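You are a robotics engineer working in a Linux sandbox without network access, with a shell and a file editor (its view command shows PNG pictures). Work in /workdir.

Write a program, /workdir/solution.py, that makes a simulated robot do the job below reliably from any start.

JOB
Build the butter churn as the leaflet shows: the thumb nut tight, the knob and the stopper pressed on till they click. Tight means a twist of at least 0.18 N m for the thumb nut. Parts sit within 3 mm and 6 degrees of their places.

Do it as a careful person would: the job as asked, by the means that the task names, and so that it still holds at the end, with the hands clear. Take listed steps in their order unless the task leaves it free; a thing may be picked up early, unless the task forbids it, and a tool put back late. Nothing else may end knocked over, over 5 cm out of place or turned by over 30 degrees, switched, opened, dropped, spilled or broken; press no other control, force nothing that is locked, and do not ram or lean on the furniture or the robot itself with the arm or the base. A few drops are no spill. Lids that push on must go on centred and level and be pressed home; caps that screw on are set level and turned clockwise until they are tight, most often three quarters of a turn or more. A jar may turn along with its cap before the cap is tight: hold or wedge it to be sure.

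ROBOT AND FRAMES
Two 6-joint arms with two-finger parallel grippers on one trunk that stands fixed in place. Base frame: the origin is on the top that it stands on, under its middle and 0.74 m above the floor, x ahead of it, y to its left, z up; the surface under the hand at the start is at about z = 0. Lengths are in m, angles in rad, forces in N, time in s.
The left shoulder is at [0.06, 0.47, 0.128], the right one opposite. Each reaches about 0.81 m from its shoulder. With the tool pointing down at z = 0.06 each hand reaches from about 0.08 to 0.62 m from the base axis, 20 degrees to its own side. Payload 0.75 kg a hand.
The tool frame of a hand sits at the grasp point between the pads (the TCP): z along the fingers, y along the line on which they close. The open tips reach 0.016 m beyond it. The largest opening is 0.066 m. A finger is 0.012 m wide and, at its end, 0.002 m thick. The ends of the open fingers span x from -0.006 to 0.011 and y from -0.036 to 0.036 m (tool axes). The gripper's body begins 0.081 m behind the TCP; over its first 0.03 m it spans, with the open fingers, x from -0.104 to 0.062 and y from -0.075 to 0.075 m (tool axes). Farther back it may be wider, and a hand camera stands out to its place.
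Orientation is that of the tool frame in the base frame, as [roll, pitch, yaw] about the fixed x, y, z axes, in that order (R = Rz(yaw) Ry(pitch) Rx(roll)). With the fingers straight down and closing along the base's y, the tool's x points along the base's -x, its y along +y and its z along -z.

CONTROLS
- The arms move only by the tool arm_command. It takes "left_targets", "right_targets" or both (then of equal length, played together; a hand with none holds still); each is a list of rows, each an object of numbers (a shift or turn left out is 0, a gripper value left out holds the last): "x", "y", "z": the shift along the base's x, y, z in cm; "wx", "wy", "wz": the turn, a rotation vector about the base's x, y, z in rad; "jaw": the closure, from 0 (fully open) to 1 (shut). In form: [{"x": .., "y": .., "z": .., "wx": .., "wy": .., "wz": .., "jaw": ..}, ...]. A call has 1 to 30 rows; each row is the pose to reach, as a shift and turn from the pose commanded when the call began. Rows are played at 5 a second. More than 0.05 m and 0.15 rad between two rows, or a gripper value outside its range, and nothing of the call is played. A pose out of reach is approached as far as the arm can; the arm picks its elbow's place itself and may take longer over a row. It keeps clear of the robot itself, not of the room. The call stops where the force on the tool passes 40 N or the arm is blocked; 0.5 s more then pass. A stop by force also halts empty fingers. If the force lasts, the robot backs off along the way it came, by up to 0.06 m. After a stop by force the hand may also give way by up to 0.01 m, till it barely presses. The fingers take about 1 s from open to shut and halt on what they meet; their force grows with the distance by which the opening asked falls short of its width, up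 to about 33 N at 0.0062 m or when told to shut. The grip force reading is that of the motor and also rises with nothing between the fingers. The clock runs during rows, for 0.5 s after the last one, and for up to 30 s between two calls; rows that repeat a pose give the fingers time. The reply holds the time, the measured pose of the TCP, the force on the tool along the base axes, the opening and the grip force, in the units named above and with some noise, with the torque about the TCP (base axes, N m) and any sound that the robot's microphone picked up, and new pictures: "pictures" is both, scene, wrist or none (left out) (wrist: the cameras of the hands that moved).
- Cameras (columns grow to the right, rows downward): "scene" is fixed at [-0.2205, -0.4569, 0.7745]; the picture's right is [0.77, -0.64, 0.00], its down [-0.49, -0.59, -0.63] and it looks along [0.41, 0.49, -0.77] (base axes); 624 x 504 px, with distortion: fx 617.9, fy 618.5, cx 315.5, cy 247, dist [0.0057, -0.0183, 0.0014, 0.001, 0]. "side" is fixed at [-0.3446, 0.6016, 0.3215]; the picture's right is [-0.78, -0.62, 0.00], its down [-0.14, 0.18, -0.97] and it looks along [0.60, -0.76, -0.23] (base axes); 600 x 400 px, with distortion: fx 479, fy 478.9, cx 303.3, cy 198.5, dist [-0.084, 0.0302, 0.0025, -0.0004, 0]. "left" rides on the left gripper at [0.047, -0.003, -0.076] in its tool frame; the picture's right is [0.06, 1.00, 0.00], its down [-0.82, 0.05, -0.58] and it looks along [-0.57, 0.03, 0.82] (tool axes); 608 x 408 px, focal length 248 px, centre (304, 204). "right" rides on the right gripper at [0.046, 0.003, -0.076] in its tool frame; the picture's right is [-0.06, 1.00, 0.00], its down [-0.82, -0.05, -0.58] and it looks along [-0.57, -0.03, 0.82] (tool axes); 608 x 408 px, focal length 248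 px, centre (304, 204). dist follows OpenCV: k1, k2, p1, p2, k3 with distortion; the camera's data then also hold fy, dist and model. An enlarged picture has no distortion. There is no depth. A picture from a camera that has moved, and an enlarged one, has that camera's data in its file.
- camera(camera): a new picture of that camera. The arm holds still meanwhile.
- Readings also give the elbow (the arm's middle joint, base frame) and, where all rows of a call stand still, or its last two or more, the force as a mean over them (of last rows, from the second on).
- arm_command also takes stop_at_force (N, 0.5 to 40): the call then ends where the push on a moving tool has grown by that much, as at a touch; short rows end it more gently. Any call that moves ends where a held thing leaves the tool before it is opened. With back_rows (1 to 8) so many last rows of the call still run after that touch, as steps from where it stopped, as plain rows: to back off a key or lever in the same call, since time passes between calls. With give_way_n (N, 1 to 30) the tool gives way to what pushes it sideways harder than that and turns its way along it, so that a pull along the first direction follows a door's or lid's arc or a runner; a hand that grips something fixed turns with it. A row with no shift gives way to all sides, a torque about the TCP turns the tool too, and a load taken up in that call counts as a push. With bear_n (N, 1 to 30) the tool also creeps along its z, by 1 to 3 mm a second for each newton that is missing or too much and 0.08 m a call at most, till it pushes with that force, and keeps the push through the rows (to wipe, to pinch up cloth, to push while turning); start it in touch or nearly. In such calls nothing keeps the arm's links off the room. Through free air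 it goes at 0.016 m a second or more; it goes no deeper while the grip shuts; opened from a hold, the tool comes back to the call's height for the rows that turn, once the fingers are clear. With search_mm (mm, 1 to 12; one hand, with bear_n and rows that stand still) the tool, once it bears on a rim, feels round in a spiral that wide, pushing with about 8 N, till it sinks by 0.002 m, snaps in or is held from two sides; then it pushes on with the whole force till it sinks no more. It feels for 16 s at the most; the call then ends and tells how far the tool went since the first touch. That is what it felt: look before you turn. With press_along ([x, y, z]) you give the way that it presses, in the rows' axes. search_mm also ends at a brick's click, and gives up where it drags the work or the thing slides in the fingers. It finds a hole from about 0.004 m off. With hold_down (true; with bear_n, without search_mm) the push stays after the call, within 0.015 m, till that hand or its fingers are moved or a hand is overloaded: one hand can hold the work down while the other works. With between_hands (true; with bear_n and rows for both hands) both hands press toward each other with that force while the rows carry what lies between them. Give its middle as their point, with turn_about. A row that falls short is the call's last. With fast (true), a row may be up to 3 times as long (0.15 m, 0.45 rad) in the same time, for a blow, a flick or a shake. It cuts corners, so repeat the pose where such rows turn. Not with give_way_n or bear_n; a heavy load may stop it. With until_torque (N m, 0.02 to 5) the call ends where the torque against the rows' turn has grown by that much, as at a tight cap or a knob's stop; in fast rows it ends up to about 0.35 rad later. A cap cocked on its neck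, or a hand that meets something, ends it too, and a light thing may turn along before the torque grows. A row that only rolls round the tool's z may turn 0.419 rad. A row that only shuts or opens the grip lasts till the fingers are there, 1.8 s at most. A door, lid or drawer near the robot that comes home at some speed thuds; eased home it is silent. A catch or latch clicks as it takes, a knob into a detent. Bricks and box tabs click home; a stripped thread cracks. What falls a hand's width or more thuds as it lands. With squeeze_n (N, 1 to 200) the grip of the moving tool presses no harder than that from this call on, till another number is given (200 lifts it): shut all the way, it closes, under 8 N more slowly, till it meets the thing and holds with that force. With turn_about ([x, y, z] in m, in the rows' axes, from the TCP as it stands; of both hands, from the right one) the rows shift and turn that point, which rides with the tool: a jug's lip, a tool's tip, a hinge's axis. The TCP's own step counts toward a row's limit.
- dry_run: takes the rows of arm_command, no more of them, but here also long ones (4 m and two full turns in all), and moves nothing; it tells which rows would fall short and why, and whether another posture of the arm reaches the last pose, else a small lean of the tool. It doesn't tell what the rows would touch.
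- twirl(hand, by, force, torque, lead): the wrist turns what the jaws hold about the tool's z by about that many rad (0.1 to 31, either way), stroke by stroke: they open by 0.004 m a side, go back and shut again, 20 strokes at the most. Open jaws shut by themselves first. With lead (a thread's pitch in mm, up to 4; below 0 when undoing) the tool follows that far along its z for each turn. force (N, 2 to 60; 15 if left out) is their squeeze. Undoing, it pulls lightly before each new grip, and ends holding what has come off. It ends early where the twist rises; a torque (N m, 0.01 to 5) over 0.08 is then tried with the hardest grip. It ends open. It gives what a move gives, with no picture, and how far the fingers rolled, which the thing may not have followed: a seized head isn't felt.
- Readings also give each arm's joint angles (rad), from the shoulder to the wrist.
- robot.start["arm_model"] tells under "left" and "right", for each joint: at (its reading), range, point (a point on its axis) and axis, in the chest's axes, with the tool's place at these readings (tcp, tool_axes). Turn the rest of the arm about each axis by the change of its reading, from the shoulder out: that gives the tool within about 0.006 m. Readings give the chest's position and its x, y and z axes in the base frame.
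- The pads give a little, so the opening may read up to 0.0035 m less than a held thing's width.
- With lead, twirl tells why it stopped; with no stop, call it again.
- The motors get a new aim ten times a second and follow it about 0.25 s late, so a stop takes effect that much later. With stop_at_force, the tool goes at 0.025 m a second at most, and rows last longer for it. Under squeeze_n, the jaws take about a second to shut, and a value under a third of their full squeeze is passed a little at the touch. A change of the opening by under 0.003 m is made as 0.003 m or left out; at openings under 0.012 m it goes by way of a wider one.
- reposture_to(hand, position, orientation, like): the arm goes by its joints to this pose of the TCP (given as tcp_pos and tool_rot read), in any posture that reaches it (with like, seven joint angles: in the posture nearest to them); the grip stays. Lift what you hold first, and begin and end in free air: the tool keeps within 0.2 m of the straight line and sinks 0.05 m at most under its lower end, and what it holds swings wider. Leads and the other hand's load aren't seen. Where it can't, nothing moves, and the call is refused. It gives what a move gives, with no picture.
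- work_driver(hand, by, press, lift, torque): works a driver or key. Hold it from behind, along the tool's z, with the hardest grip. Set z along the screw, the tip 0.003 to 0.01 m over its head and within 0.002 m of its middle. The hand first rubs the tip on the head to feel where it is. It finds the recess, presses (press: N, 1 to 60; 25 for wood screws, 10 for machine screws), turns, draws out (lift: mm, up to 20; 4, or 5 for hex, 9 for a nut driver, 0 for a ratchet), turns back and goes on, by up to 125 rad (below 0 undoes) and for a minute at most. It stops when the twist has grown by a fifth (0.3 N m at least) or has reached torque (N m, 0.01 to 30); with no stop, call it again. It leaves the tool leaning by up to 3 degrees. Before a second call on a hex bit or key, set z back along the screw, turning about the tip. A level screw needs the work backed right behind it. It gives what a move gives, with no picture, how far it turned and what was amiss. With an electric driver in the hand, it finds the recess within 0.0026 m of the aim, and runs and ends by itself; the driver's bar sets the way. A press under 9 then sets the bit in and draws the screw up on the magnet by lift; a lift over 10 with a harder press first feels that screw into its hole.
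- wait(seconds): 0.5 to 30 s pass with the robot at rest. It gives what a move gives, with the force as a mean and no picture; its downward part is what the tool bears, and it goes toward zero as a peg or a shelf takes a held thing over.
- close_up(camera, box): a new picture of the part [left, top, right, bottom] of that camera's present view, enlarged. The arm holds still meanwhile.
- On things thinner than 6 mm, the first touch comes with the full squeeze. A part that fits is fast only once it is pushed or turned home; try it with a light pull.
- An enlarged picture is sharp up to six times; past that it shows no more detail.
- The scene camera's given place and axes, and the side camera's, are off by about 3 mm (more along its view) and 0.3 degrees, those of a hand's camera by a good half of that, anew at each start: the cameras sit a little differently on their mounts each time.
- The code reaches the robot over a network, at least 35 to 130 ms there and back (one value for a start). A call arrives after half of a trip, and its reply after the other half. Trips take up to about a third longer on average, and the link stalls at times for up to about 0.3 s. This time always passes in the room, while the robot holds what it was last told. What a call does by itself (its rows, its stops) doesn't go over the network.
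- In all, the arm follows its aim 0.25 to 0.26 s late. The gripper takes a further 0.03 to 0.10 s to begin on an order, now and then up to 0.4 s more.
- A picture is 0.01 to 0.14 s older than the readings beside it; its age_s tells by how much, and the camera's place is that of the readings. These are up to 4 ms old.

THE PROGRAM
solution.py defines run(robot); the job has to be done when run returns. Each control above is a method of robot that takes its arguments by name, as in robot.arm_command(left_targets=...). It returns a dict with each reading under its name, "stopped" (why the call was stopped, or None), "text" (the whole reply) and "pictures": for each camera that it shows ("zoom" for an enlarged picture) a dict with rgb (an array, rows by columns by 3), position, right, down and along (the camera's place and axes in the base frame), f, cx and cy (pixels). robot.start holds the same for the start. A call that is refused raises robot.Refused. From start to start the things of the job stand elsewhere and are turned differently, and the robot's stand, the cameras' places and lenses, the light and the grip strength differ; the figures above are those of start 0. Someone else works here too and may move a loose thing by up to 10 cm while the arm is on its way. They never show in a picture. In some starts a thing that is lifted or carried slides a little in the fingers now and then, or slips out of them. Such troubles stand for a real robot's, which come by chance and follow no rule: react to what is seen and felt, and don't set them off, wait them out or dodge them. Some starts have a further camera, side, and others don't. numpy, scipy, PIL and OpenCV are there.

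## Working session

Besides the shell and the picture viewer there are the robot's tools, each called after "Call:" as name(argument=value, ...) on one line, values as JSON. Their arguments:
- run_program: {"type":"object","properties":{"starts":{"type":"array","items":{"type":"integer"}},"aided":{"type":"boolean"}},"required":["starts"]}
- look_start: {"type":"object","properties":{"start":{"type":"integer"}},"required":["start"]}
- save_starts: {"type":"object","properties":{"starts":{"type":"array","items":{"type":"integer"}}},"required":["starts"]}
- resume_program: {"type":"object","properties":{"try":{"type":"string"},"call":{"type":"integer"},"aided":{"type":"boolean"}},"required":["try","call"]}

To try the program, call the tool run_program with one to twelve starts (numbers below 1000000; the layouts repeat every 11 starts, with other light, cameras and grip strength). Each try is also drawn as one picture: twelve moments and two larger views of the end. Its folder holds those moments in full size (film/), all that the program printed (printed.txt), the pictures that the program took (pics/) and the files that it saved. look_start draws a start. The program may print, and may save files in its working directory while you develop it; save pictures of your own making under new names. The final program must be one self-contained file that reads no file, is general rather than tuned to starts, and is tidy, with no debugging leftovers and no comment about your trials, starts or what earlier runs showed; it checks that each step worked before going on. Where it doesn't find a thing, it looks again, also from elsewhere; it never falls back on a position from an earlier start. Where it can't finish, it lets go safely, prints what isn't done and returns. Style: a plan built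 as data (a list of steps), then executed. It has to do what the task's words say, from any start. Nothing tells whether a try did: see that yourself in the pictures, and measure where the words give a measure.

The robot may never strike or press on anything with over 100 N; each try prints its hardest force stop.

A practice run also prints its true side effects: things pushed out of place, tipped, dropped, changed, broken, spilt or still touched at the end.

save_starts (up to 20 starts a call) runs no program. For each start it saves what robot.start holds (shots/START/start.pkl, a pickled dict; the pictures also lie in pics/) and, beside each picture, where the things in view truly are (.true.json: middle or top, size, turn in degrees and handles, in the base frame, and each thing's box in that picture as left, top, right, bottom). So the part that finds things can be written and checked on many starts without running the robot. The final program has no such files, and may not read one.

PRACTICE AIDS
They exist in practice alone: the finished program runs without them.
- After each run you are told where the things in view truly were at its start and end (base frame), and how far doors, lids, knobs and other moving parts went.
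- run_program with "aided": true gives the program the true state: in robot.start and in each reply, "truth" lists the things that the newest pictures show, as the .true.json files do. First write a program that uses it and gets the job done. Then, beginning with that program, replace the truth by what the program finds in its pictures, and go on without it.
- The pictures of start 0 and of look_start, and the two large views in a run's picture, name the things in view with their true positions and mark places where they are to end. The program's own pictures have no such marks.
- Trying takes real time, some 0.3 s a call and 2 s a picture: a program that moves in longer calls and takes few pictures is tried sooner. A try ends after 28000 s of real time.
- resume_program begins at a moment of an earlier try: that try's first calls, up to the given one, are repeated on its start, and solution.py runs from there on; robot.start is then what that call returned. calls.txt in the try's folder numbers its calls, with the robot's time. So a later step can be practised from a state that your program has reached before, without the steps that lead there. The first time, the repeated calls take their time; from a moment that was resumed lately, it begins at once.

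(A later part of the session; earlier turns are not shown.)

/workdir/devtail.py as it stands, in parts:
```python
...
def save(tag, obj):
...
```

```bash
cd /workdir; cat src/h_bench.py; ls runs/038_start1609/pics | grep png | tail -45 | tr '\n' ' '
```

```text
# ---------------------------------------------------------------- finding things and moving among them

LEAST_SCORE = {"shaft": 0.3, "washer": 0.42, "lower dasher": 0.26, "upper dasher": 0.26, "lid": 0.35, "crank": 0.3}
CLEARANCE = 15 * MM
SIDE_ROOM = 582 * MM
LEVELS = np.array([0, 80, 110, 140, 170, 200, 240, 280, 320]) * MM


def fence_gap(balls):
    """How far the balls stay from the slanted space at the back, where the leaflet stands."""
    x, y, z, radius = np.moveaxis(balls, -1, 0)
    return np.max([(0.33 + 0.5 * z - x) / np.hypot(1, 0.5), np.abs(y + 0.05) - 0.26, z - 0.27], 0) - radius


def column_gap(balls, top, radius):
    radial = np.linalg.norm(balls[..., :2] - top[:2], axis=-1) - radius
    above = balls[..., 2] - top[2]
    return np.where((radial > 0) & (above > 0), np.hypot(radial, above), np.maximum(radial, above)) - balls[..., 3]


class Bench:
    """The hands, the things, and the stack of those that are built together."""

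    def __init__(self, robot):
        self.link = Link(robot)
        self.hands = {side: Hand(self.link, side) for side in ("left", "right")}
        self.things = {name: Thing(name, foot * MM) for name, foot in FEET.items()}
        self.stack = [self.things["pot"]]
        self.holders = {}

    def other(self, hand):
        return self.hands["left" if hand.side == "right" else "right"]

    @property
    def base(self):
        """The part by which the stack is best found."""
        return self.things["lid" if self.things["lid"] in self.stack else "pot"]

    @property
    def top(self):
        return max(member.foot + member.shape.height for member in self.stack)

    def standing(self):
        return [thing for thing in self.things.values() if isinstance(thing.frame, Snapshot)]

    def under(self, point):
        """The parts of the stack that lie under and round a point on it."""
        return [member for member in self.stack
                if point[2] > 60 * MM and np.linalg.norm((member.centre - point)[:2]) < member.shape.radius]

    def columns(self, spared=()):
        """The top and the radius of a column round each thing that stands and each empty holder."""
        return [*self.holders.values(), *((thing.pose[:3, 3] + UP * thing.shape.height, thing.shape.radius)
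                                          for thing in self.standing() if thing not in spared)]

    def gaps(self, hand, path, spared=(), opening=None):
        """For each obstacle, how far the hand stays from it at each point of a path."""
        balls = np.array([hand.balls(joints, opening) for joints in path])
        theirs = self.other(hand).balls()
        between = np.linalg.norm(balls[..., None, :3] - theirs[:, :3], axis=-1) - balls[..., None, 3] - theirs[:, 3]
        _, y, z, radius = np.moveaxis(balls, -1, 0)
        gaps = [fence_gap(balls), between.min(-1), z - radius + 10 * MM, SIDE_ROOM - np.abs(y) - radius]
        return np.array(gaps + [column_gap(balls, *column) for column in self.columns(spared)]).min(-1)

    def route(self, hand, goal, opening):
        """The lowest clear way to a pose: straight up, across, and straight down."""
        origin = hand.pose
        rises, drops = (np.unique(np.maximum(LEVELS - end[2, 3], 0)) for end in (origin, goal))
        for rise, drop in sorted(itertools.product(rises, drops), key=sum):
            over = hand.solve(shifted(goal, UP * drop))
            if over is None:
                continue
            try:
                path = hand.line(shifted(origin, UP * rise), 30 * MM) if rise else [hand.joints]
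                path += hand.arc(path[-1], over) + (hand.line(goal, 25 * MM, over) if drop else [])
            except Setback:
                continue
            gaps = self.gaps(hand, [hand.joints] + path, opening=max(opening or 0, hand.opening))
            if (gaps.min(1) > np.minimum(CLEARANCE, gaps[:, [0, -1]].min(1)) - 3 * MM).all() and hand.permits(path):
                return path
        raise Setback(f"the {hand.side} hand has no clear way to {np.round(goal[:3, 3], 3)}")

    def travel(self, hand, goal, opening=None):
        if not hand.follow(self.route(hand, goal, opening), opening):
            raise hand.fell_short()

    def stand_at(self, hand, x, side, z):
        position = np.array([x, side if hand.side == "left" else -side, z]) * MM
        if hand.held:
            position[2] += hand.held.local[2, 3]
        self.travel(hand, pose(position, hand_rotation(0, 12 * DEG)), None if hand.held else WIDEST)

    def rest(self, hand):
        if np.linalg.norm(np.abs(hand.pose[:3, 3]) - np.array(REST) * MM) > 30 * MM:
            self.stand_at(hand, *REST)

    def blinds(self, view, thing, alone=False):
        """What may hide a thing in a view, as it moves alone or with its stack."""
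        camera, held = inverse(view.frame.pose), view.frame.hand.held
        if thing is held:
            return []
        others = [other for other in self.stack if other.frame and other is not thing and (thing in self.stack or other.name == "pot")]
        anchor = apply(camera, thing.centre) if others and thing in self.stack and not alone else None
        return [(other.shape, camera @ other.pose, anchor) for other in others] + ([(held.shape, camera @ held.pose, None)] if held else [])

    def match(self, view, thing, guess, span, slack, tilt, spin, alone=False):
        """The best fit of a thing near a guess in the base frame."""
        blinds, hinge = self.blinds(view, thing, alone), thing.hinge if alone else None
        fits = locate(view, thing.shape, inverse(view.frame.pose) @ guess, span, slack, tilt, spin, blinds, hinge=hinge)
        return max(fits, key=lambda fit: fit.score * fit.count / (fit.count + 15), default=Fit(guess))

    def match_aslant(self, view, thing, level):
        """The best fit near a level guess of a thing that may lean any way."""
        face = thing.shape.face
        tilts = [np.zeros(3)] + [turn(UP * angle)[:, 0] * 18 * DEG for angle in np.arange(6) * 60 * DEG]
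        guesses = [level @ pose(face, turn(tilt)) @ pose(-face) for tilt in tilts]
        fits = [self.match(view, thing, guess, 8 * MM, 16 * MM, 8 * DEG, 30 * DEG) for guess in guesses]
        best = max(fits, key=lambda fit: fit.score * fit.share - 0.05 * np.linalg.norm((view.frame.pose @ fit.pose)[:2, 2]))
        return self.match(view, thing, view.frame.pose @ best.pose, 4 * MM, 16 * MM, 8 * DEG, 8 * DEG)

    @staticmethod
    def holds_up(thing, fit):
        return fit.score > LEAST_SCORE.get(thing.name, 0.45) and fit.count > 25

    def see(self, view, thing, span, slack, tilt, spin=0.0, alone=False):
        """Finds a thing again near where it was, moved alone or with its stack; tells whether it is there."""
        fit = self.match(view, thing, thing.pose, span, slack, tilt, spin, alone)
        if not self.holds_up(thing, fit):
            return False
        if alone:
            thing.place(view.frame, view.frame.pose @ fit.pose)
        else:
            self.shift_with(thing, view.frame, view.frame.pose @ fit.pose)
        return True

    def sight(self, hand, thing, span, spin=0.0):
        """Looks anew at a standing thing and learns from it; tells whether it is there."""
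        before = thing.centre
        view = hand.look(thing.surroundings(min(span, 15 * MM), max(thing.shape.face[2] - 70 * MM, 0)))
        if not any(self.see(view, thing, reach, 8 * MM, 2 * DEG, spin) for reach in (span, 8 * MM)):
            return False
        self.see(view, thing, 2 * MM, 8 * MM, 3 * DEG, min(spin, 6 * DEG))
        thing.stay += np.linalg.norm((thing.centre - before)[:2]) > 25 * MM
        hand.note(thing)
        return True

    def find_hole(self, hand, thing):
        """Finds which way the hole in a thing lies; tells whether it shows."""
        view = hand.look(thing.surroundings(10 * MM, thing.shape.face[2]))
        seen, blinds = inverse(view.frame.pose) @ thing.frame.pose @ thing.local, self.blinds(view, thing, alone=True)
        support, angle = max((hole_support(view, thing.shape, spun(seen, angle), blinds), angle) for angle in np.arange(0, 360, 2) * DEG)
        if support < 20:
            return False
        thing.local = spun(thing.local, angle)
        return self.see(view, thing, 2 * MM, 8 * MM, 3 * DEG, 4 * DEG, alone=True)

    def glance(self, hand):
        """Where this hand sees the middle of the stack; what the other hand knows of it stays as it is."""
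        known = [(member, member.frame, member.local) for member in self.stack]
        seen, centre = self.sight(hand, self.base, 30 * MM), self.base.centre
        for member, frame, local in known:
            member.frame, member.local = frame, local
        if not seen:
            raise Setback("the churn isn't seen from the side")
        return centre

    def is_free(self, thing, placed):
        """Whether a thing could stand at this place, where no other known one does."""
        taken = [(top, 20 * MM) for name, (top, _) in self.holders.items() if name != thing.name]
        taken += [(other.pose[:3, 3], max(20 * MM, 0.7 * other.shape.outline[:, 0].max()))
                  for other in self.standing() if other is not thing]
        on_stack = thing in self.stack or thing.foot > 60 * MM
        return on_stack or all(np.linalg.norm((placed[:3, 3] - place)[:2]) > reach for place, reach in taken)

    def likely_places(self, views, thing):
        """The poses at which a thing may stand in these (view, middle, span), the likeliest first."""
        found = []
        for view, middle, span in views:
            camera = view.frame.pose
            guess = inverse(camera) @ pose([*middle, thing.foot])
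            for fit in locate(view, thing.shape, guess, span, 6 * MM, 2 * DEG, np.pi, self.blinds(view, thing), int(span / 0.025)):
                placed = upright(camera @ fit.pose, thing.shape.face)
                if fit.score > 0.22 and fit.share > 0.4 and self.is_free(thing, placed):
                    found.append((fit.score * fit.share, placed))
        places = []
        for _, placed in sorted(found, key=lambda pair: -pair[0]):
            if all(np.linalg.norm((placed - other)[:3, 3]) > 10 * MM for other in places):
                places.append(placed)
        return places

    def pick_out(self, hand, views, thing):
        """Looks closer at the likeliest places of a thing in wide views; tells whether it is at one of them."""
        best = None
        for placed in self.likely_places(views, thing)[:3]:
            candidate = Thing(thing.name, thing.foot)
            candidate.place(Snapshot(hand), placed)
            view = hand.look(candidate.surroundings(8 * MM))
            spin, share = (np.pi, 0.6) if thing.shape.radius < 20 * MM else (8 * DEG, 0.3)
            closer = self.match(view, thing, placed, 4 * MM, 16 * MM, 3 * DEG, spin)
            if thing.astray:
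                aslant = self.match_aslant(view, thing, placed)
                closer = aslant if aslant.score > closer.score + 0.1 else closer
            if self.holds_up(thing, closer) and closer.share > share and (best is None or closer.score > best[0].score):
                best = closer, view.frame
                if closer.score > LEAST_SCORE.get(thing.name, 0.45) + 0.1:
                    break
        if best:
            self.shift_with(thing, best[1], best[1].pose @ best[0].pose)
            thing.stay += 1
            hand.note(thing)
            if thing.name == "lid" and thing not in self.stack:
                self.find_hole(hand, thing)
        return best is not None

    def shift_with(self, thing, frame, placed):
        """Sets a thing's pose; if it is in the stack, the whole stack goes along, and its base keeps its heading."""
        if thing in self.stack and thing.frame:
            shift = apply(placed, thing.shape.face) - thing.centre
            for member in self.stack:
                member.place(frame, shifted(member.pose, shift))
            if thing is self.base:
                placed = spun(placed, heading(thing.pose) - heading(placed))
        thing.place(frame, placed)

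    def search(self, hand, things, lookouts):
        """Goes from one lookout to the next till all these things are found; tells whether they were."""
        self.rest(self.other(hand))
        for lookout in lookouts:
            try:
                self.stand_at(hand, *lookout, LOOKOUT_HEIGHT)
            except Setback:
                continue
            middle = hand.pose[:2, 3] + [0.02, 0]
            views = [(hand.look(), middle, 0.16)]
            things = [thing for thing in things if not self.pick_out(hand, views, thing)]
            if any(thing.shape.radius < 20 * MM for thing in things):
                tiles = [middle + 0.1 * np.array(step) for step in itertools.product((-1, 0, 1), repeat=2)]
                views = [(hand.look(np.c_[disc(0.07, *tile), np.full(24, 0.015)]), tile, 0.055) for tile in tiles]
                things = [thing for thing in things if thing.shape.radius > 20 * MM or not self.pick_out(hand, views, thing)]
            if not things:
                return True
        return False

    def survey(self, step):
        """Finds anew those parts of a survey that aren't built in yet."""
        things = [self.things[name] for name in step.parts if self.things[name] not in self.stack[1:]]
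        for thing in things:
            thing.frame = thing.local = None
        self.search(self.hands[step.hand], things, step.lookouts)

    def find_churn(self, hand):
        if not self.search(hand, [self.base], POT_LOOKOUTS):
            raise Setback("the churn isn't found")
501_zoom.png 504_zoom.png 510_zoom.png 517_zoom.png 526_zoom.png 531_zoom.png 538_zoom.png 544_left.png 545_zoom.png 546_zoom.png 548_zoom.png 553_zoom.png 555_zoom.png 562_zoom.png 568_left.png 569_zoom.png 570_zoom.png 571_zoom.png 577_zoom.png 581_zoom.png 588_left.png 589_zoom.png 590_zoom.png 591_zoom.png 596_zoom.png 598_zoom.png 606_zoom.png 613_zoom.png 619_left.png 620_zoom.png 621_zoom.png 622_zoom.png 627_zoom.png 629_zoom.png 637_zoom.png 643_zoom.png 649_left.png 650_zoom.png 651_zoom.png 652_zoom.png 657_zoom.png 661_zoom.png 663_zoom.png 671_zoom.png 678_zoom.png 
```

View /workdir/runs/038_start1609/film/10_755s.png

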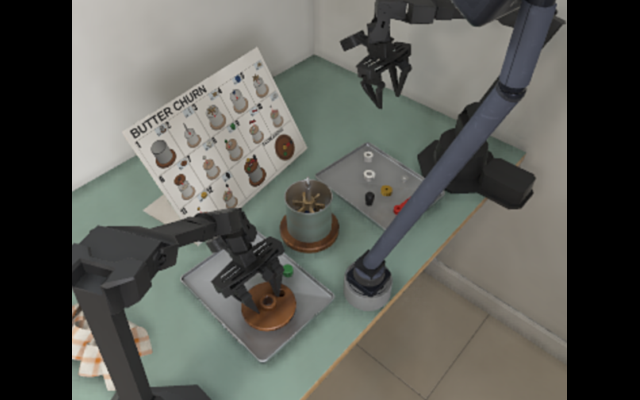

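```bash
cd /workdir; cat devtail.py | head -80; python3 - <<'E'
from PIL import Image, ImageDraw
import glob,os
names="501 504 510 517 526 531 538 544 545 546 548 553 555 562 577 581".split()
W,H=400,280
im=Image.new('RGB',(W*4,H*4))
for i,n in enumerate(names):
    f=glob.glob(f'runs/038_start1609/pics/{n}_*.png')[0]
    p=Image.open(f).convert('RGB'); p.thumbnail((W,H))
    ImageDraw.Draw(p).text((3,3),n,fill=(255,0,0))
    im.paste(p,((i%4)*W,(i//4)*H))
im.save('/tmp/m1609.png')
E
```

```text
# ======== development tail
import pickle, time, traceback
_print, DEBUG = print, open('debug.txt', 'w')
def print(*a, **k):
    _print(*a, file=DEBUG, flush=True)
    if not str(a[0]).startswith((' ', '==', 'CHECK', 'PRESS', 'TWIRL')): _print(*a)
LOG, FITS, NOW = [], [], {"n": 0, "truth": {}, "pic": None, "step": ""}
NAMES = {'churn pot': 'pot', 'churn shaft': 'shaft', 'wooden dasher': 'dasher', 'blue spacer': 'spacer', 'churn lid': 'lid', 'white bush': 'bush',
         'red crank': 'crank', 'steel washer': 'washer', 'green stopper': 'stopper', 'thumb nut': 'nut', 'black knob': 'knob'}
_call, _match, _look, _run, _perform, _align, _lower = Link.call, Bench.match, Hand.look, run, Setting.perform, Task.align, Setting.lower
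def _logged(s, name, **kw):
    NOW["n"] += 1
    r = _call(s, name, **kw)
    if "truth" in r and r.get("pictures"):
        NOW["truth"] = {}
        for t in r["truth"]:
            if t["name"] in NAMES: NOW["truth"].setdefault(NAMES[t["name"]], []).append(t)
    LOG.append(dict(n=NOW["n"], name=name, kw=kw, step=NOW["step"], r={k: v for k, v in r.items() if k != "pictures"}))
    if r.get("stopped"): print(f"   #{NOW['n']} STOPPED", r["stopped"])
    if "heard" in r: print(f"   #{NOW['n']} SOUND", r["heard"])
    return r
Link.call = _logged
def _looked(s, points=None):
    v = _look(s, points); v.n = NOW["n"]; return v
Hand.look = _looked
def _matched(s, view, thing, guess, span, slack, tilt, spin, alone=False):
    f = _match(s, view, thing, guess, span, slack, tilt, spin, alone); h = view.frame.hand; cam = view.frame.pose; held = thing is h.held
    W = cam @ f.pose; d = (apply(W, thing.shape.face) - apply(guess, thing.shape.face)) / MM
    tr = NOW["truth"].get(thing.name.split()[-1], []); e = ""
    if tr and f.count:
        mid = apply(W, [0.027 * (thing.name == "crank"), 0, thing.shape.height / 2]); t = min(tr, key=lambda t: np.linalg.norm(mid - t["centre"]))
        e = f" err {np.round((mid - t['centre']) / MM).astype(int)} tilt {t['tilt']}/{np.arccos(min(W[2, 2], 1)) / DEG:.1f}"
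        if thing.shape.period: e += f" yaw {wrap(heading(W) - (t['yaw'] + 30 * (thing.shape.period < 2)) * DEG, thing.shape.period) / DEG:.0f}"
    print(f"     #{view.n} {'held ' if held else ''}{thing.name} s{span / MM:.0f} {f.score:.2f}/{f.count}{'' if s.holds_up(thing, f) else ' NO'} d {np.round(d, 1) if f.count else ''}{e}")
    FITS.append(dict(n=view.n, name=thing.name, side=h.side, held=held, guess=inverse(cam) @ guess, pose=f.pose, score=f.score, count=f.count, cam=cam,
                     args=(span, slack, tilt, spin), mount=h.mount, opening=h.opening, step=NOW["step"], joints=view.frame.joints, truth=tr,
                     blinds=[(k, p, a) for sh, p, a in s.blinds(view, thing, alone) for k in SHAPES if SHAPES[k] is sh]))
    return f
Bench.match = _matched
def _aligned(s, aim, point, watch, tolerance, above=0.0):
    def w():
        watch(); e = apply(aim(), point()) - apply(s.hand.pose, point())
        print(f"   align tol {tolerance / MM:.1f} miss {np.round(s.hand.miss(point(), aim())[:2] / MM, 1)} above {-e[2] / MM:.1f} rot {np.round(turn_vector(aim()[:3, :3] @ s.hand.pose[:3, :3].T) / DEG, 1)}")
    return _align(s, aim, point, w, tolerance, above)
_trim, _dip = Arm.trim, Arm.dip
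def _trimmed(s, point, goal, tolerance):
    m, n = s.miss(point, goal), NOW["n"]; _trim(s, point, goal, tolerance)
    print(f"    trim {np.round(m[:2] / MM, 1)} -> {np.round(s.miss(point, goal)[:2] / MM, 1)} in {NOW['n'] - n}")
def _dipped(s, depth, *a, **k):
    q, z = s.joints, s.pose[2, 3]; r = _dip(s, depth, *a, **k)
    print(f"    dip {depth / MM:.1f} -> {(z - s.pose[2, 3]) / MM:.1f} dq {np.round((s.joints - q) * 1e3).astype(int)}"); return r
Arm.trim, Arm.dip = _trimmed, _dipped
Task.align = _aligned
def _lowered(s, height):
    _lower(s, height)
    print(f"   lower to {height / MM:.1f} -> {s.height() / MM:.1f} F {s.hand.read('contact_force')}")
Setting.lower = _lowered
_gate, _shake = Setting.pass_gate, Arm.shake
def _gated(s, gate):
    n = NOW["n"]; _gate(s, gate); print(f"   GATE {s.thing.name}/{s.guide.name} passed by {gate.height - s.height() / MM:.1f} lat {np.linalg.norm((s.thing.pose - s.seat(0))[:2, 3]) / MM:.1f} in {NOW['n'] - n} calls")
def _shaken(s, command, size, stride, *a):
    z = s.pose[2, 3]; r = _shake(s, command, size, stride, *a)
    if stride < 3: print(f"    RUB sank {(z - s.pose[2, 3]) / MM:.1f}")
    return r
Setting.pass_gate, Arm.shake = _gated, _shaken
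def save(tag, obj):
    link = obj.link if isinstance(obj, Bench) else obj.bench.link
    ids = {id(link): "link", **{id(v): k for k, v in SHAPES.items()}}
    class P(pickle.Pickler):
        def persistent_id(s, o):
            if isinstance(o, Step): return "step:" + o.part
            if isinstance(o, Grip): return "grip:" + next(p.part for p in PLAN if getattr(p, "grip", 0) is o)
            if isinstance(o, type) and globals().get(o.__name__) is o and o is not Rotation: return "class:" + o.__name__
            return ids.get(id(o))
        def reducer_override(s, o):
            return (object.__new__, (type(o),), o.__dict__) if type(o) in (Bench, Hand, Thing, Snapshot, Chain) or isinstance(o, Task) else NotImplemented
    with open(f"state_{tag.replace(' ', '_')}_{NOW['n']}.pkl", "wb") as f: P(f).dump(obj)
def resume(robot, states, last=None):
```

View /tmp/m1609.png

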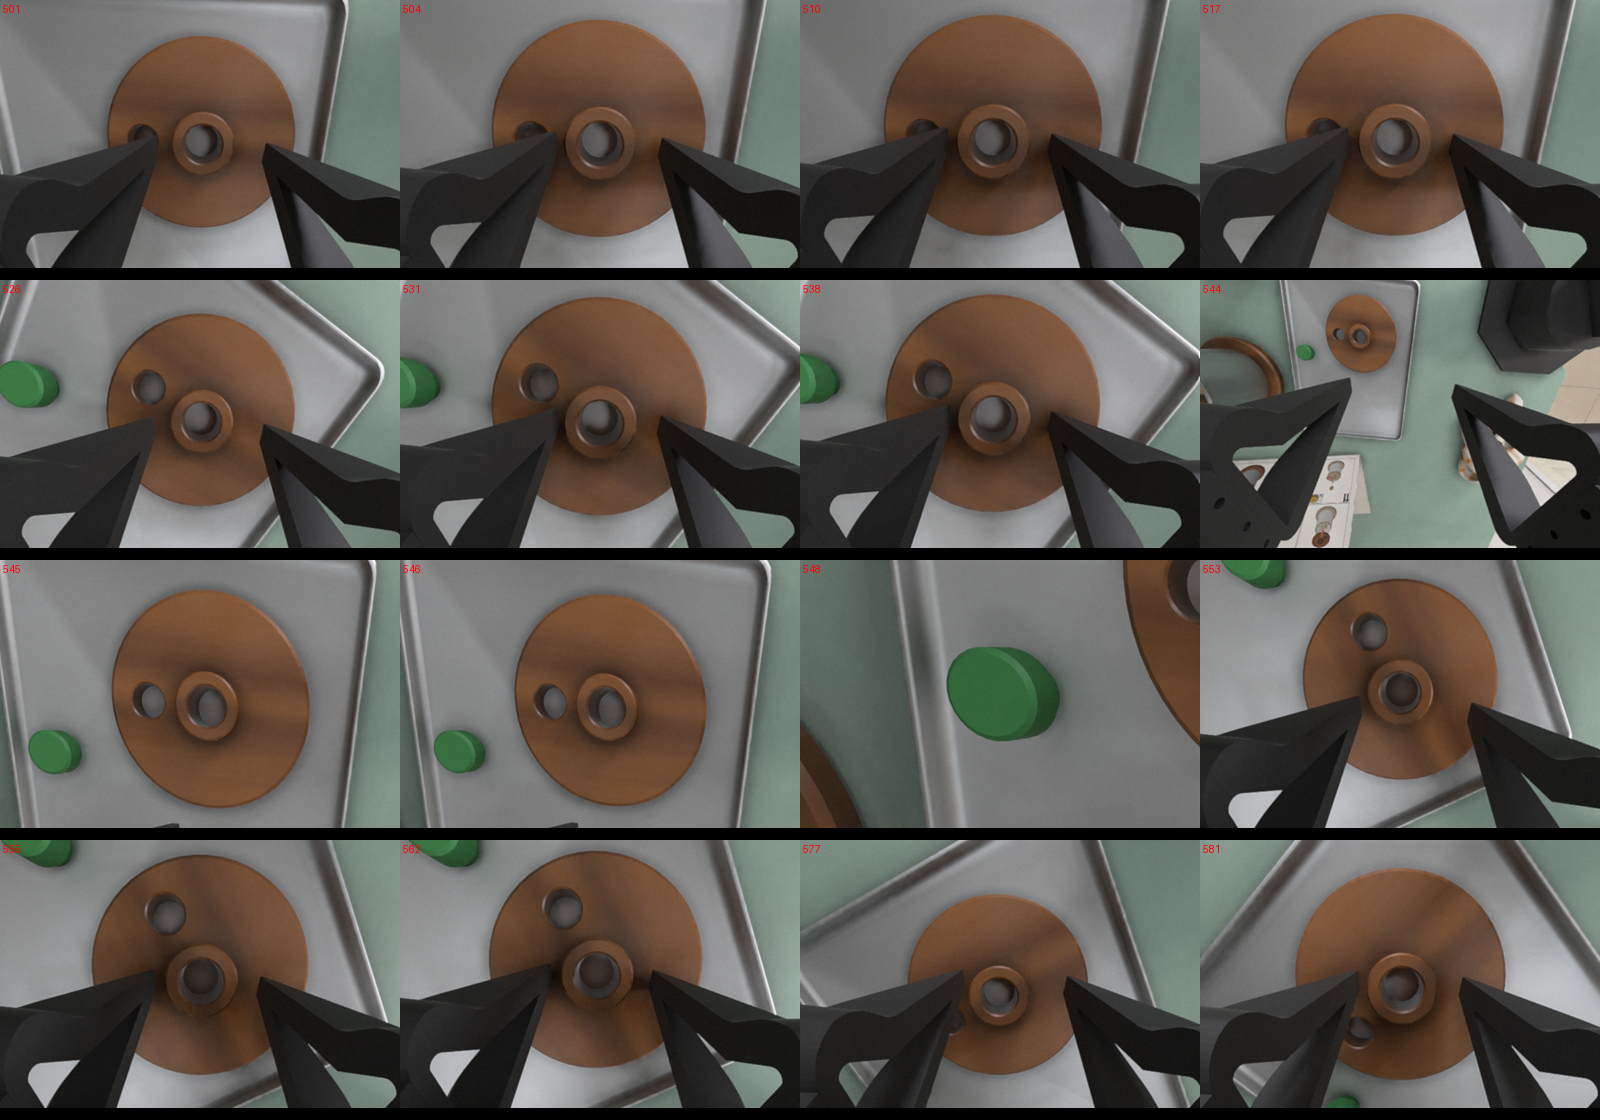

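```bash
cd /workdir; sed -n 80,140p devtail.py; cat src/f_hand.py; cp solution.py /tmp/final_037.py; ./mk.sh ""
```

```text
def resume(robot, states, last=None):
    import base64, io
    n, part, data = min(states, key=lambda e: np.abs(np.array(e[0]) - np.r_[robot.start["left_tcp_pos"], robot.start["right_tcp_pos"]]).sum())[1:]
    bench = load(io.BytesIO(base64.b64decode(data)), robot, n); names = [getattr(p, "part", "") for p in PLAN]
    for t in bench.stack[1:]:
        foot = PLAN[names.index(t.name)].foot * MM; t.place(t.frame, shifted(t.pose, UP * (foot - t.foot))); t.foot = foot
    if bench.things["bush"] in bench.stack: bench.things["shaft"].hinge = None
    execute(bench, PLAN[names.index(part):last and names.index(last) + 1])
    for hand in bench.hands.values(): bench.rest(hand)
def load(file, robot, n):
    link = Link(robot); NOW["n"] = n
    class U(pickle.Unpickler):
        def persistent_load(s, k):
            kind, _, name = k.partition(":")
            if kind in ("step", "grip"):
                p = next(p for p in PLAN if isinstance(p, Step) and p.part == name); return p if kind == "step" else p.grip
            return link if k == "link" else globals()[name] if kind == "class" else SHAPES[k]
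    return U(file).load()
def _performed(s):
    NOW["step"] = s.thing.name
    print(f"== {s.thing.name} #{NOW['n']} t {s.bench.link.reading['clock']} offsets {np.round(s.hand.offsets / DEG, 1)}")
    s.hand.call("wait", seconds=0.5); save(s.thing.name, s.bench)
    try: _perform(s)
    except Setback as e: print(f"SETBACK {s.thing.name} #{NOW['n']}: {e}"); s.bench.link.call("camera", camera="scene"); raise
    print(f"   stance {np.round(np.array(s.stance or 0) / DEG)} place yaw {yaw_of(s.hand.pose) / DEG:.0f}")
Setting.perform = _performed
_seat, _stroke, _send, _survey, _slide, _choose = Setting.look_at_seat, Screwing.stroke, Arm.send, Bench.survey, Shifting.slide, Shifting.perform
def _seated(s):
    r = _seat(s); print("CHECK", s.thing.name, np.round((s.thing.pose - s.seat(s.thing.foot))[:3, 3] / MM, 1)); return r
def _stroked(s, *angle, **k):
    r = _stroke(s, *angle, **k); h = s.hand
    print("TWIRL", round(s.twist, 2), "yaw", round(yaw_of(h.pose) / DEG), "h", round(s.height() / MM, 1), "z", round(h.pose[2, 3] / MM, 1), "L", s.bench.other(h).read("tcp_pos"),
          [(k, NOW["truth"][k][0]["centre"], NOW["truth"][k][0]["yaw"]) for k in ("nut", "crank", "shaft") if k in NOW["truth"]], "seen", round(heading(s.crank.pose) / DEG)); return r
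def _sent(s, commands, opening=None, **o):
    r = _send(s, commands, opening, **o)
    if "bear_n" in o: print("PRESS", o["bear_n"], s.read("tcp_pos"), s.read("contact_force"))
    return r
def _surveyed(s, step):
    print(f"== survey {step.hand} #{NOW['n']}"); _survey(s, step)
    missing = [n for n in step.parts if s.things[n].frame is None]
    if missing: print("MISSING", missing)
def _slid(s):
    print("SLIDE", s.hand.side, np.round(s.thing.centre / MM), np.round(s.way(10 * MM) / MM)); _slide(s)
def _shifted(s):
    try: _choose(s)
    except Setback as e: print(f"SETBACK shift #{NOW['n']}: {e}"); raise
Setting.look_at_seat, Screwing.stroke, Arm.send, Bench.survey, Shifting.slide, Shifting.perform = _seated, _stroked, _sent, _surveyed, _slid, _shifted
_nudge, _wl = Nudging.perform, Nudging.watch_lid
def _nudged(s):
    NOW["step"] = "nudge"; print(f"== nudge #{NOW['n']}"); s.hand.call("wait", seconds=0.5); save("nudge", s.bench)
    try: _nudge(s)
    except Setback as e: print(f"SETBACK nudge #{NOW['n']}: {e}"); raise
def _watched(s):
    _wl(s); print("CHECK lid", np.round(s.thing.centre / MM, 1), "F", s.hand.read("contact_force"), [(k, NOW["truth"][k][0]["centre"]) for k in ("pot", "lid", "nut") if k in NOW["truth"]])
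Nudging.perform, Nudging.watch_lid = _nudged, _watched
RESUME = None
def run(robot):
    np.set_printoptions(suppress=True)
    try: RESUME(robot) if RESUME else _run(robot)
    except Exception: print(traceback.format_exc())
    finally: print(f"end #{NOW['n']} t {LOG[-1]['r'].get('clock')}"); pickle.dump(dict(log=LOG, fits=FITS), open("log.pkl", "wb"))


# ---------------------------------------------------------------- hands and things

OFFSET_DOUBT = np.array([0.7, 0.7, 0.7, 3.0, 2.0, 3.0]) * DEG
FINGER_BALLS = np.array([(3, 1, 11, 6), (1, 4, -6, 11), (-2, 9, -30, 19), (-4, 12, -60, 25)]) * MM
BODY_BALLS = np.array([(0, 50, -98, 27), (0, -50, -98, 27), (0, 0, -110, 35), (44, 0, -90, 22), (-50, 0, -103, 24),
                       (-84, 0, -103, 24), (0, 0, -155, 42), (0, 0, -200, 45)]) * MM


class Snapshot:
    """A hand camera's frame at a past moment; it follows what is learnt about the joints' offsets."""

    def __init__(self, hand):
        self.hand, self.joints = hand, hand.joints

    @property
    def pose(self):
        return self.hand.chain.forward(self.joints + self.hand.offsets) @ inverse(self.hand.mount)


class Thing:
    """A part, known in the frame of the snapshot that showed it or of the hand that holds it.
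    foot is the height at which it stands, stay the number of times it has moved, hinge a point about which it can lean.
    A part that has gone astray may lie aslant on whatever it fell on."""

    def __init__(self, name, foot):
        self.name, self.shape, self.foot = name, SHAPES[name.split()[-1]], foot
        self.frame = self.local = self.hinge = None
        self.stay, self.astray = 0, False

    @property
    def pose(self):
        placed = self.frame.pose @ self.local
        leans = self.hinge is not None or self.astray and placed[2, 2] < np.cos(9 * DEG)
        return placed if leans or isinstance(self.frame, Hand) else upright(placed, self.shape.face)

    @property
    def centre(self):
        return apply(self.pose, self.shape.face)

    @property
    def is_level(self):
        """Whether the rim of its foot, as last seen, is all at one height."""
        radii, heights = self.shape.outline.T
        return np.linalg.norm((self.frame.pose @ self.local)[:2, 2]) * radii[heights == heights.min()].max() < 2.4 * MM

    def place(self, frame, placed):
        self.frame, self.local = frame, inverse(frame.pose) @ placed

    def surroundings(self, margin, lowest=0.0):
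        """Points on a cylinder round the thing, from a height up."""
        circle = disc(self.shape.radius + margin)
        return apply(self.pose, [(x, y, z) for x, y in circle for z in (lowest, self.shape.height + margin / 2)])


class Hand(Arm):
    """An arm with its gripper and camera. mount is the tool's pose in the camera's frame."""

    def __init__(self, link, side):
        super().__init__(link, side)
        view = View(link.robot.start["pictures"][side])
        self.given_mount = inverse(view.given) @ self.pose
        self.mount = refine(view, Fingers(self.opening), self.given_mount, [2 * MM] * 3 + [0.004] * 3, 16).pose
        self.focal, self.size = view.focal[0], view.size
        self.sightings = []
        self.held = None

    def box_round(self, points):
        points = apply(self.mount @ inverse(self.pose), points)
        pixels = np.clip(points[:, :2] / np.maximum(points[:, 2:], 1e-3) * self.focal + self.size / 2, 0, self.size)
        size = self.size * np.clip((np.ptp(pixels, axis=0) / self.size).max(), 1 / 6, 1)
        corner = np.clip((pixels.min(0) + pixels.max(0) - size) / 2, 0, self.size - size)
        return [int(value) for value in np.r_[corner, corner + size]]

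    def look(self, points=None):
        """A new view, enlarged as far as still shows these points."""
        box = None if points is None else self.box_round(points)
        if box is None or box[2] - box[0] > 0.85 * self.size[0]:
            view = View(self.link.call("camera", camera=self.side)["pictures"][self.side])
        else:
            view = View(self.link.call("close_up", camera=self.side, box=box)["pictures"]["zoom"])
        joints = self.chain.solve(view.given @ self.given_mount, self.joints)
        self.joints = self.joints if joints is None else joints
        view.frame = Snapshot(self)
        view.cover([apply(self.mount, outline) for outline in Fingers(self.opening).outlines])
        return view

    def note(self, thing):
        """Learns from a thing that was just seen standing at its height."""
        if not thing.astray:
            self.sightings.append((thing.frame.joints, thing.local, thing.shape, thing.foot, (thing.name, thing.stay)))
            del self.sightings[:-60]
            self.calibrate()

    def calibrate(self):
        """Finds the joint offsets with which the sightings stand upright, at their heights and each in one place."""
        stays = sorted({sighting[-1] for sighting in self.sightings})
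        places = np.zeros((len(stays), 2))
        for outlier in (np.inf, 10, 4, 3):
            stiffness = np.r_[OFFSET_DOUBT ** -2, np.full(places.size, 1e-3)]
            normal, pull = np.diag(stiffness), stiffness * np.r_[self.offsets, np.zeros(places.size)]
            for joints, local, shape, foot, stay in self.sightings:
                index = stays.index(stay)
                tool, jacobian = self.chain.forward(joints + self.offsets, True)
                camera = tool @ inverse(self.mount)
                point, axis = apply(camera @ local, shape.face), (camera @ local)[:3, 2]
                slopes = np.zeros((5, len(pull)))
                slopes[:3, :6] = jacobian[:3] + np.cross(jacobian[3:].T, point - tool[:3, 3]).T
                slopes[3:, :6] = np.cross(jacobian[3:].T, axis).T[:2]
                slopes[:2, 6 + 2 * index:8 + 2 * index] = -np.eye(2)
                ray, distance = unit(point - camera[:3, 3]), np.linalg.norm(point - camera[:3, 3])
                blur = (0.1 * MM + 0.0007 * distance) / max([*shape.face_radii, 6 * MM])
                weights = np.eye(5) / (2 * blur + 0.2 * DEG)
                weights[:3, :3] = ((np.eye(3) - np.outer(ray, ray)) / (0.7 * MM + 0.003 * distance)
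                                   + np.outer(ray, ray) / (0.8 * MM + (blur + 0.003) * distance))
                error = weights @ np.r_[point - np.r_[places[index], foot + shape.face[2]], axis[:2]]
                slopes = weights @ slopes
                trust = 1 / (1 + error @ error / outlier ** 2)
                normal += trust * slopes.T @ slopes
                pull += trust * slopes.T @ error
            step = np.linalg.solve(normal, -pull)
            self.offsets = self.offsets + step[:6]
            places += step[6:].reshape(-1, 2)

    def balls(self, joints=None, opening=None):
        """Centres and radii of balls that fill the hand, its forearm and what it holds."""
        joints = (self.joints if joints is None else joints) + self.offsets
        finger = FINGER_BALLS + [0, (self.opening if opening is None else opening) / 2, 0, 0]
        balls = np.vstack([finger, finger * [1, -1, 1, 1], BODY_BALLS])
        if self.held:
            creases = self.held.shape.creases
            points = apply(self.held.local, np.vstack([creases[::len(creases) // 40, :3], np.zeros(3)]))
            balls = np.vstack([balls, np.c_[points, np.full(len(points), 2 * MM)]])
        balls[:, :3] = apply(self.chain.forward(joints), balls[:, :3])
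        forearm = np.linspace(self.chain.joint_point(joints, 2), self.chain.joint_point(joints, 4), 7)
        return np.vstack([balls, np.c_[forearm, np.full(7, 35 * MM)]])
2186 solution.py
```

Call:
run_program(starts=[1609], aided=true)

```text
start 1609: the program ran to its end; ended at 467 s after 347 calls; force stops 21, the hardest at 54 N; side effects: none; picture: runs/039_start1609/film.png
truly, at the start (base frame, m): churn pot middle [0.17, -0.044, 0.058], turned -74.0 degrees; churn shaft middle [0.255, -0.327, 0.081], turned -95.0 degrees; wooden dasher middle [0.243, 0.233, 0.016], turned -91.0 degrees; blue spacer middle [0.265, -0.218, 0.011], turned -95.0 degrees; wooden dasher middle [0.229, 0.137, 0.016], turned -91.0 degrees; churn lid middle [0.105, 0.212, 0.018], turned -91.0 degrees; white bush middle [0.205, -0.268, 0.014], turned -95.0 degrees; red crank middle [0.079, -0.252, 0.016], turned -95.0 degrees; steel washer middle [0.133, -0.323, 0.016], turned -95.0 degrees; green stopper middle [0.139, 0.114, 0.016], turned -91.0 degrees; thumb nut middle [0.141, -0.257, 0.012], turned -95.0 degrees; black knob middle [0.151, -0.2, 0.021], turned -95.0 degrees; napkin middle [0.315, 0.443, 0.02], its own corners [[0.324, 0.457, 0.001], [0.218, 0.387, 0.003], [0.215, 0.483, 0.008], [0.319, 0.418, 0.054]], 19% lying open; shaft tray middle [0.171, -0.264, 0.011], turned -95.0 degrees; spice box middle [0.306, 0.397, -0.165], turned -90.0 degrees; dasher tray middle [0.16, 0.186, 0.007], turned -91.0 degrees
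truly, at the end (base frame, m): churn pot middle [0.205, -0.043, 0.058], turned -77.0 degrees; churn shaft middle [0.205, -0.043, 0.097], turned -121.0 degrees; wooden dasher middle [0.269, 0.186, 0.016], turned -87.0 degrees; blue spacer middle [0.265, -0.219, 0.011], turned -95.0 degrees; wooden dasher middle [0.24, 0.118, 0.016], turned -92.0 degrees; churn lid middle [0.117, 0.196, 0.018], turned -92.0 degrees; white bush middle [0.205, -0.268, 0.014], turned -95.0 degrees; red crank middle [0.079, -0.252, 0.016], turned -95.0 degrees; steel washer middle [0.132, -0.323, 0.016], turned -96.0 degrees; green stopper middle [0.149, 0.098, 0.016], turned -92.0 degrees; thumb nut middle [0.141, -0.257, 0.012], turned -95.0 degrees; black knob middle [0.151, -0.201, 0.021], turned -95.0 degrees; shaft tray middle [0.17, -0.265, 0.011], turned -95.0 degrees; dasher tray middle [0.171, 0.169, 0.007], turned -92.0 degrees; napkin middle [0.315, 0.443, 0.02], its own corners [[0.324, 0.457, 0.001], [0.218, 0.387, 0.003], [0.215, 0.483, 0.008], [0.319, 0.418, 0.054]], 19% lying open; churn leaflet middle [0.481, -0.033, 0.133], turned -83.0 degrees
SLIDE right [163. -39. 116.] [40.  0.  0.]
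SETBACK lower dasher #118: the left arm fell short: stopped in row 1 (left hand): the force on the tool passed its limit at 46 N (the readings are from after the stop); the commanded pose is now the measured one
SETBACK lower dasher #136: the left arm fell short: stopped in row 1 (left hand): the force on the tool passed its limit at 45 N (the readings are from after the stop); the commanded pose is now the measured one
SETBACK lower dasher #164: the left arm fell short: stopped in row 1 (left hand): the force on the tool passed its limit at 54 N (the readings are from after the stop); the commanded pose is now the measured one
SETBACK lower dasher #198: the left arm fell short: stopped in row 1 (left hand): the force on the tool passed its limit at 40 N (the readings are from after the stop); the commanded pose is now the measured one
SETBACK lower dasher #236: the left arm fell short: stopped in row 1 (left hand): the force on the tool passed its limit at 40 N (the readings are from after the stop); the commanded pose is now the measured one
SETBACK lower dasher #272: the left arm fell short: stopped in row 1 (left hand): the force on the tool passed its limit at 44 N (the readings are from after the stop); the commanded pose is now the measured one
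SETBACK lower dasher #302: the left arm fell short: stopped in row 1 (left hand): the force on the tool passed its limit at 47 N (the readings are from after the stop); the commanded pose is now the measured one
SETBACK lower dasher #342: the lower dasher is no longer under the hand
Not done: fitting the lower dasher, fitting the spacer, fitting the upper dasher, fitting the lid, fitting the bush, fitting the stopper, fitting the crank, fitting the washer, fitting the nut, fitting the knob, setting the shaft upright (the lower dasher is no longer under the hand).
end #347 t 467.2
```

```bash
cd /workdir; sed -n 1,25p runs/039_start1609/debug.txt | cut -c1-220; echo ...; awk '/== lower dasher/{c++} c>=1&&c<=2' runs/039_start1609/debug.txt | cut -c1-220 | head -90; grep "==" runs/039_start1609/debug.txt
```

```text
== survey left #0
     #6 lid s4 0.74/676 d [ 0.1 -0.8 -5.4] err [ 17  -5 -18] tilt 0/3.7 yaw 1
     #7 lid s2 0.74/678 d [ 0.   0.1 -0. ] err [-11  -7  -6] tilt 0/0.5 yaw 2
     #8 lower dasher s4 0.47/956 d [ 2.8 -0.2 -6.6] err [-12  -2  -7] tilt 0/0.4 yaw 2
     #9 stopper s4 0.86/348 d [ 0.4 -1.3 -4.8] err [-7 -5 -6] tilt 0/1.0
     #13 upper dasher s4 0.46/920 d [ 0.2 -1.9 -3.2] err [ -2 -10  -4] tilt 0/0.5 yaw 2
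== survey right #13
     #19 pot s4 0.78/465 d [0.  0.2 0.1] err [3 4 1] tilt 0/1.7
== survey right #19
     #23 nut s4 0.74/257 d [-0.2  0.2  2.9] err [-3  4  0] tilt 0/0.9
     #24 crank s4 0.60/485 d [-0.6  0.1 -0.6] err [-3  3  1] tilt 0/2.4 yaw 0
     #25 bush s4 0.63/439 d [ 0.2 -0.3 -0.6] err [-3  5 -2] tilt 0/0.9
     #26 spacer s4 0.68/567 d [-0.5 -0.   1.1] err [-4  5 -1] tilt 0/0.6
     #27 knob s4 0.75/266 d [-0.1 -0.2  0.2] err [-4  4  0] tilt 0/0.4
     #28 shaft s4 0.45/701 d [ 1.1 -0.9  0.1] err [-6  5 -2] tilt 0/1.1 yaw 1
     #29 washer s4 0.65/475 d [-0.1 -1.6 -2.2] err [-4  4 -2] tilt 0/0.7
SLIDE right [163. -39. 116.] [40.  0.  0.]
     #34 pot s20 0.70/586 d [ 0.7 -0.2 -0.9] err [-6  5 -1] tilt 0/0.8
     #34 pot s2 0.70/586 d [-0. -0. -0.] err [-6  5 -1] tilt 0/0.8
     #43 pot s4 0.75/603 d [-0.  -0.  -0.1] err [-5  3  1] tilt 0/0.6
== shaft #43 t 50.2 offsets [ 0.   0.2  0.1  1.4  0.5 -0.2]
     #49 shaft s20 0.58/628 d [ 1.6 -0.6  0.2] err [-3  2 -1] tilt 0/0.2 yaw 0
     #49 shaft s2 0.42/639 d [ 0.6  0.2 -3.7] err [-4  2 -5] tilt 0/1.8 yaw -1
    trim [ 0.  -0.5] -> [ 0.  -0.5] in 0
     #51 shaft s5 0.52/622 d [-0.6  0.6  1.7] err [-3  2 -3] tilt 0/0.3 yaw -0
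...
== lower dasher #93 t 115.5 offsets [ 0.  -0.7 -0.9  3.6  2.7  0.9]
     #101 lower dasher s20 0.47/842 d [ 4.4 -7.1 -0. ] err [-8 -8 -5] tilt 0/0.9 yaw 3
     #101 lower dasher s2 0.47/835 d [-0.  -0.  -0.1] err [-8 -8 -5] tilt 0/1.1 yaw 3
    trim [1.6 0.3] -> [-0.2  0.3] in 1
     #104 lower dasher s5 0.45/813 d [0.7 0.1 0.4] err [-6 -4 -3] tilt 0/1.0 yaw -1
   align tol 2.5 miss [0.2 0.2] above -1.8 rot [-0.4  0.5 -0.5]
    dip 8.4 -> 0.1 dq [0 1 0 0 0 0]
   #107 STOPPED stopped in row 3 (left hand): the force on the tool passed its limit at 40 N (the readings are from after the stop); the commanded pose is now the measured one
    dip 8.3 -> -0.4 dq [-1  3 -5  1  6 -2]
    trim [ 1.3 -1.6] -> [ 0.2 -0.5] in 2
     #110 lower dasher s5 0.45/845 d [ 0.8 -1.4  0.4] err [-6 -4 -2] tilt 0/0.6 yaw -2
   align tol 1.2 miss [ 0.9 -1.9] above 8.5 rot [ 0.3  0.5 -1.2]
   #112 STOPPED stopped in row 3 (left hand): the force on the tool passed its limit at 40 N (the readings are from after the stop); the commanded pose is now the measured one
    dip 7.9 -> -0.5 dq [ 1  0 -2 -1  3 -5]
    dip 8.4 -> 0.4 dq [-1  2  0  1  0  3]
    trim [ 0.6 -1.3] -> [-0.4  0.1] in 3
     #117 lower dasher s5 0.44/859 d [ 0.5 -1.   0.1] err [-6 -4 -2] tilt 0/0.5 yaw -1
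   align tol 1.2 miss [ 0.3 -1.3] above 8.3 rot [ 0.8  0.4 -1.8]
   #118 STOPPED stopped in row 1 (left hand): the force on the tool passed its limit at 46 N (the readings are from after the stop); the commanded pose is now the measured one
SETBACK lower dasher #118: the left arm fell short: stopped in row 1 (left hand): the force on the tool passed its limit at 46 N (the readings are from after the stop); the commanded pose is now the measured one
== lower dasher #121 t 154.9 offsets [ 0.  -1.  -1.   2.4  3.5 -2.8]
     #127 lower dasher s20 0.49/887 d [-3.4  0.6 -0.5] err [-9 -3 -2] tilt 0/1.0 yaw -1
     #127 lower dasher s2 0.49/886 d [-0.  0. -0.] err [-9 -3 -3] tilt 0/1.0 yaw -1
    trim [ 1.9 -0.3] -> [-1.2 -0.1] in 1
     #130 lower dasher s5 0.46/869 d [ 0.3 -0.3 -0.1] err [-8 -4 -2] tilt 0/1.1 yaw -2
   align tol 2.5 miss [-1.3 -0.5] above -0.1 rot [-0.2  0.5 -0.3]
    dip 8.4 -> 0.2 dq [-2  2 -2  3  2 -1]
   #133 STOPPED stopped in row 3 (left hand): the force on the tool passed its limit at 40 N (the readings are from after the stop); the commanded pose is now the measured one
    dip 8.3 -> -0.4 dq [-2  2 -4  3  5 -3]
    trim [ 1.1 -0.9] -> [ 0.7 -0. ] in 1
     #135 lower dasher s5 0.46/852 d [ 0.2 -2.4 -0. ] err [-9 -4 -2] tilt 0/1.0 yaw -2
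   align tol 1.2 miss [ 0.2 -2.4] above 8.5 rot [ 1.1 -0.1 -0.4]
   #136 STOPPED stopped in row 1 (left hand): the force on the tool passed its limit at 45 N (the readings are from after the stop); the commanded pose is now the measured one
SETBACK lower dasher #136: the left arm fell short: stopped in row 1 (left hand): the force on the tool passed its limit at 45 N (the readings are from after the stop); the commanded pose is now the measured one
== survey left #0
== survey right #13
== survey right #19
== shaft #43 t 50.2 offsets [ 0.   0.2  0.1  1.4  0.5 -0.2]
== lower dasher #93 t 115.5 offsets [ 0.  -0.7 -0.9  3.6  2.7  0.9]
== lower dasher #121 t 154.9 offsets [ 0.  -1.  -1.   2.4  3.5 -2.8]
== lower dasher #139 t 176.8 offsets [ 0.  -1.1 -1.1  2.4  3.6 -3.3]
== lower dasher #167 t 214.5 offsets [ 0.  -1.2 -1.   2.7  3.1 -3.1]
== survey left #168
== lower dasher #201 t 261.4 offsets [ 0.  -1.1 -1.1  2.7  3.9 -4. ]
== survey left #202
== lower dasher #239 t 315.3 offsets [ 0.  -1.1 -1.2  2.6  4.3 -4.4]
== survey left #240
== lower dasher #275 t 366.7 offsets [ 0.  -1.1 -1.2  2.6  4.5 -4.6]
== survey left #276
== lower dasher #305 t 408.8 offsets [ 0.  -1.  -1.3  2.6  4.6 -4.7]
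== survey left #306
```

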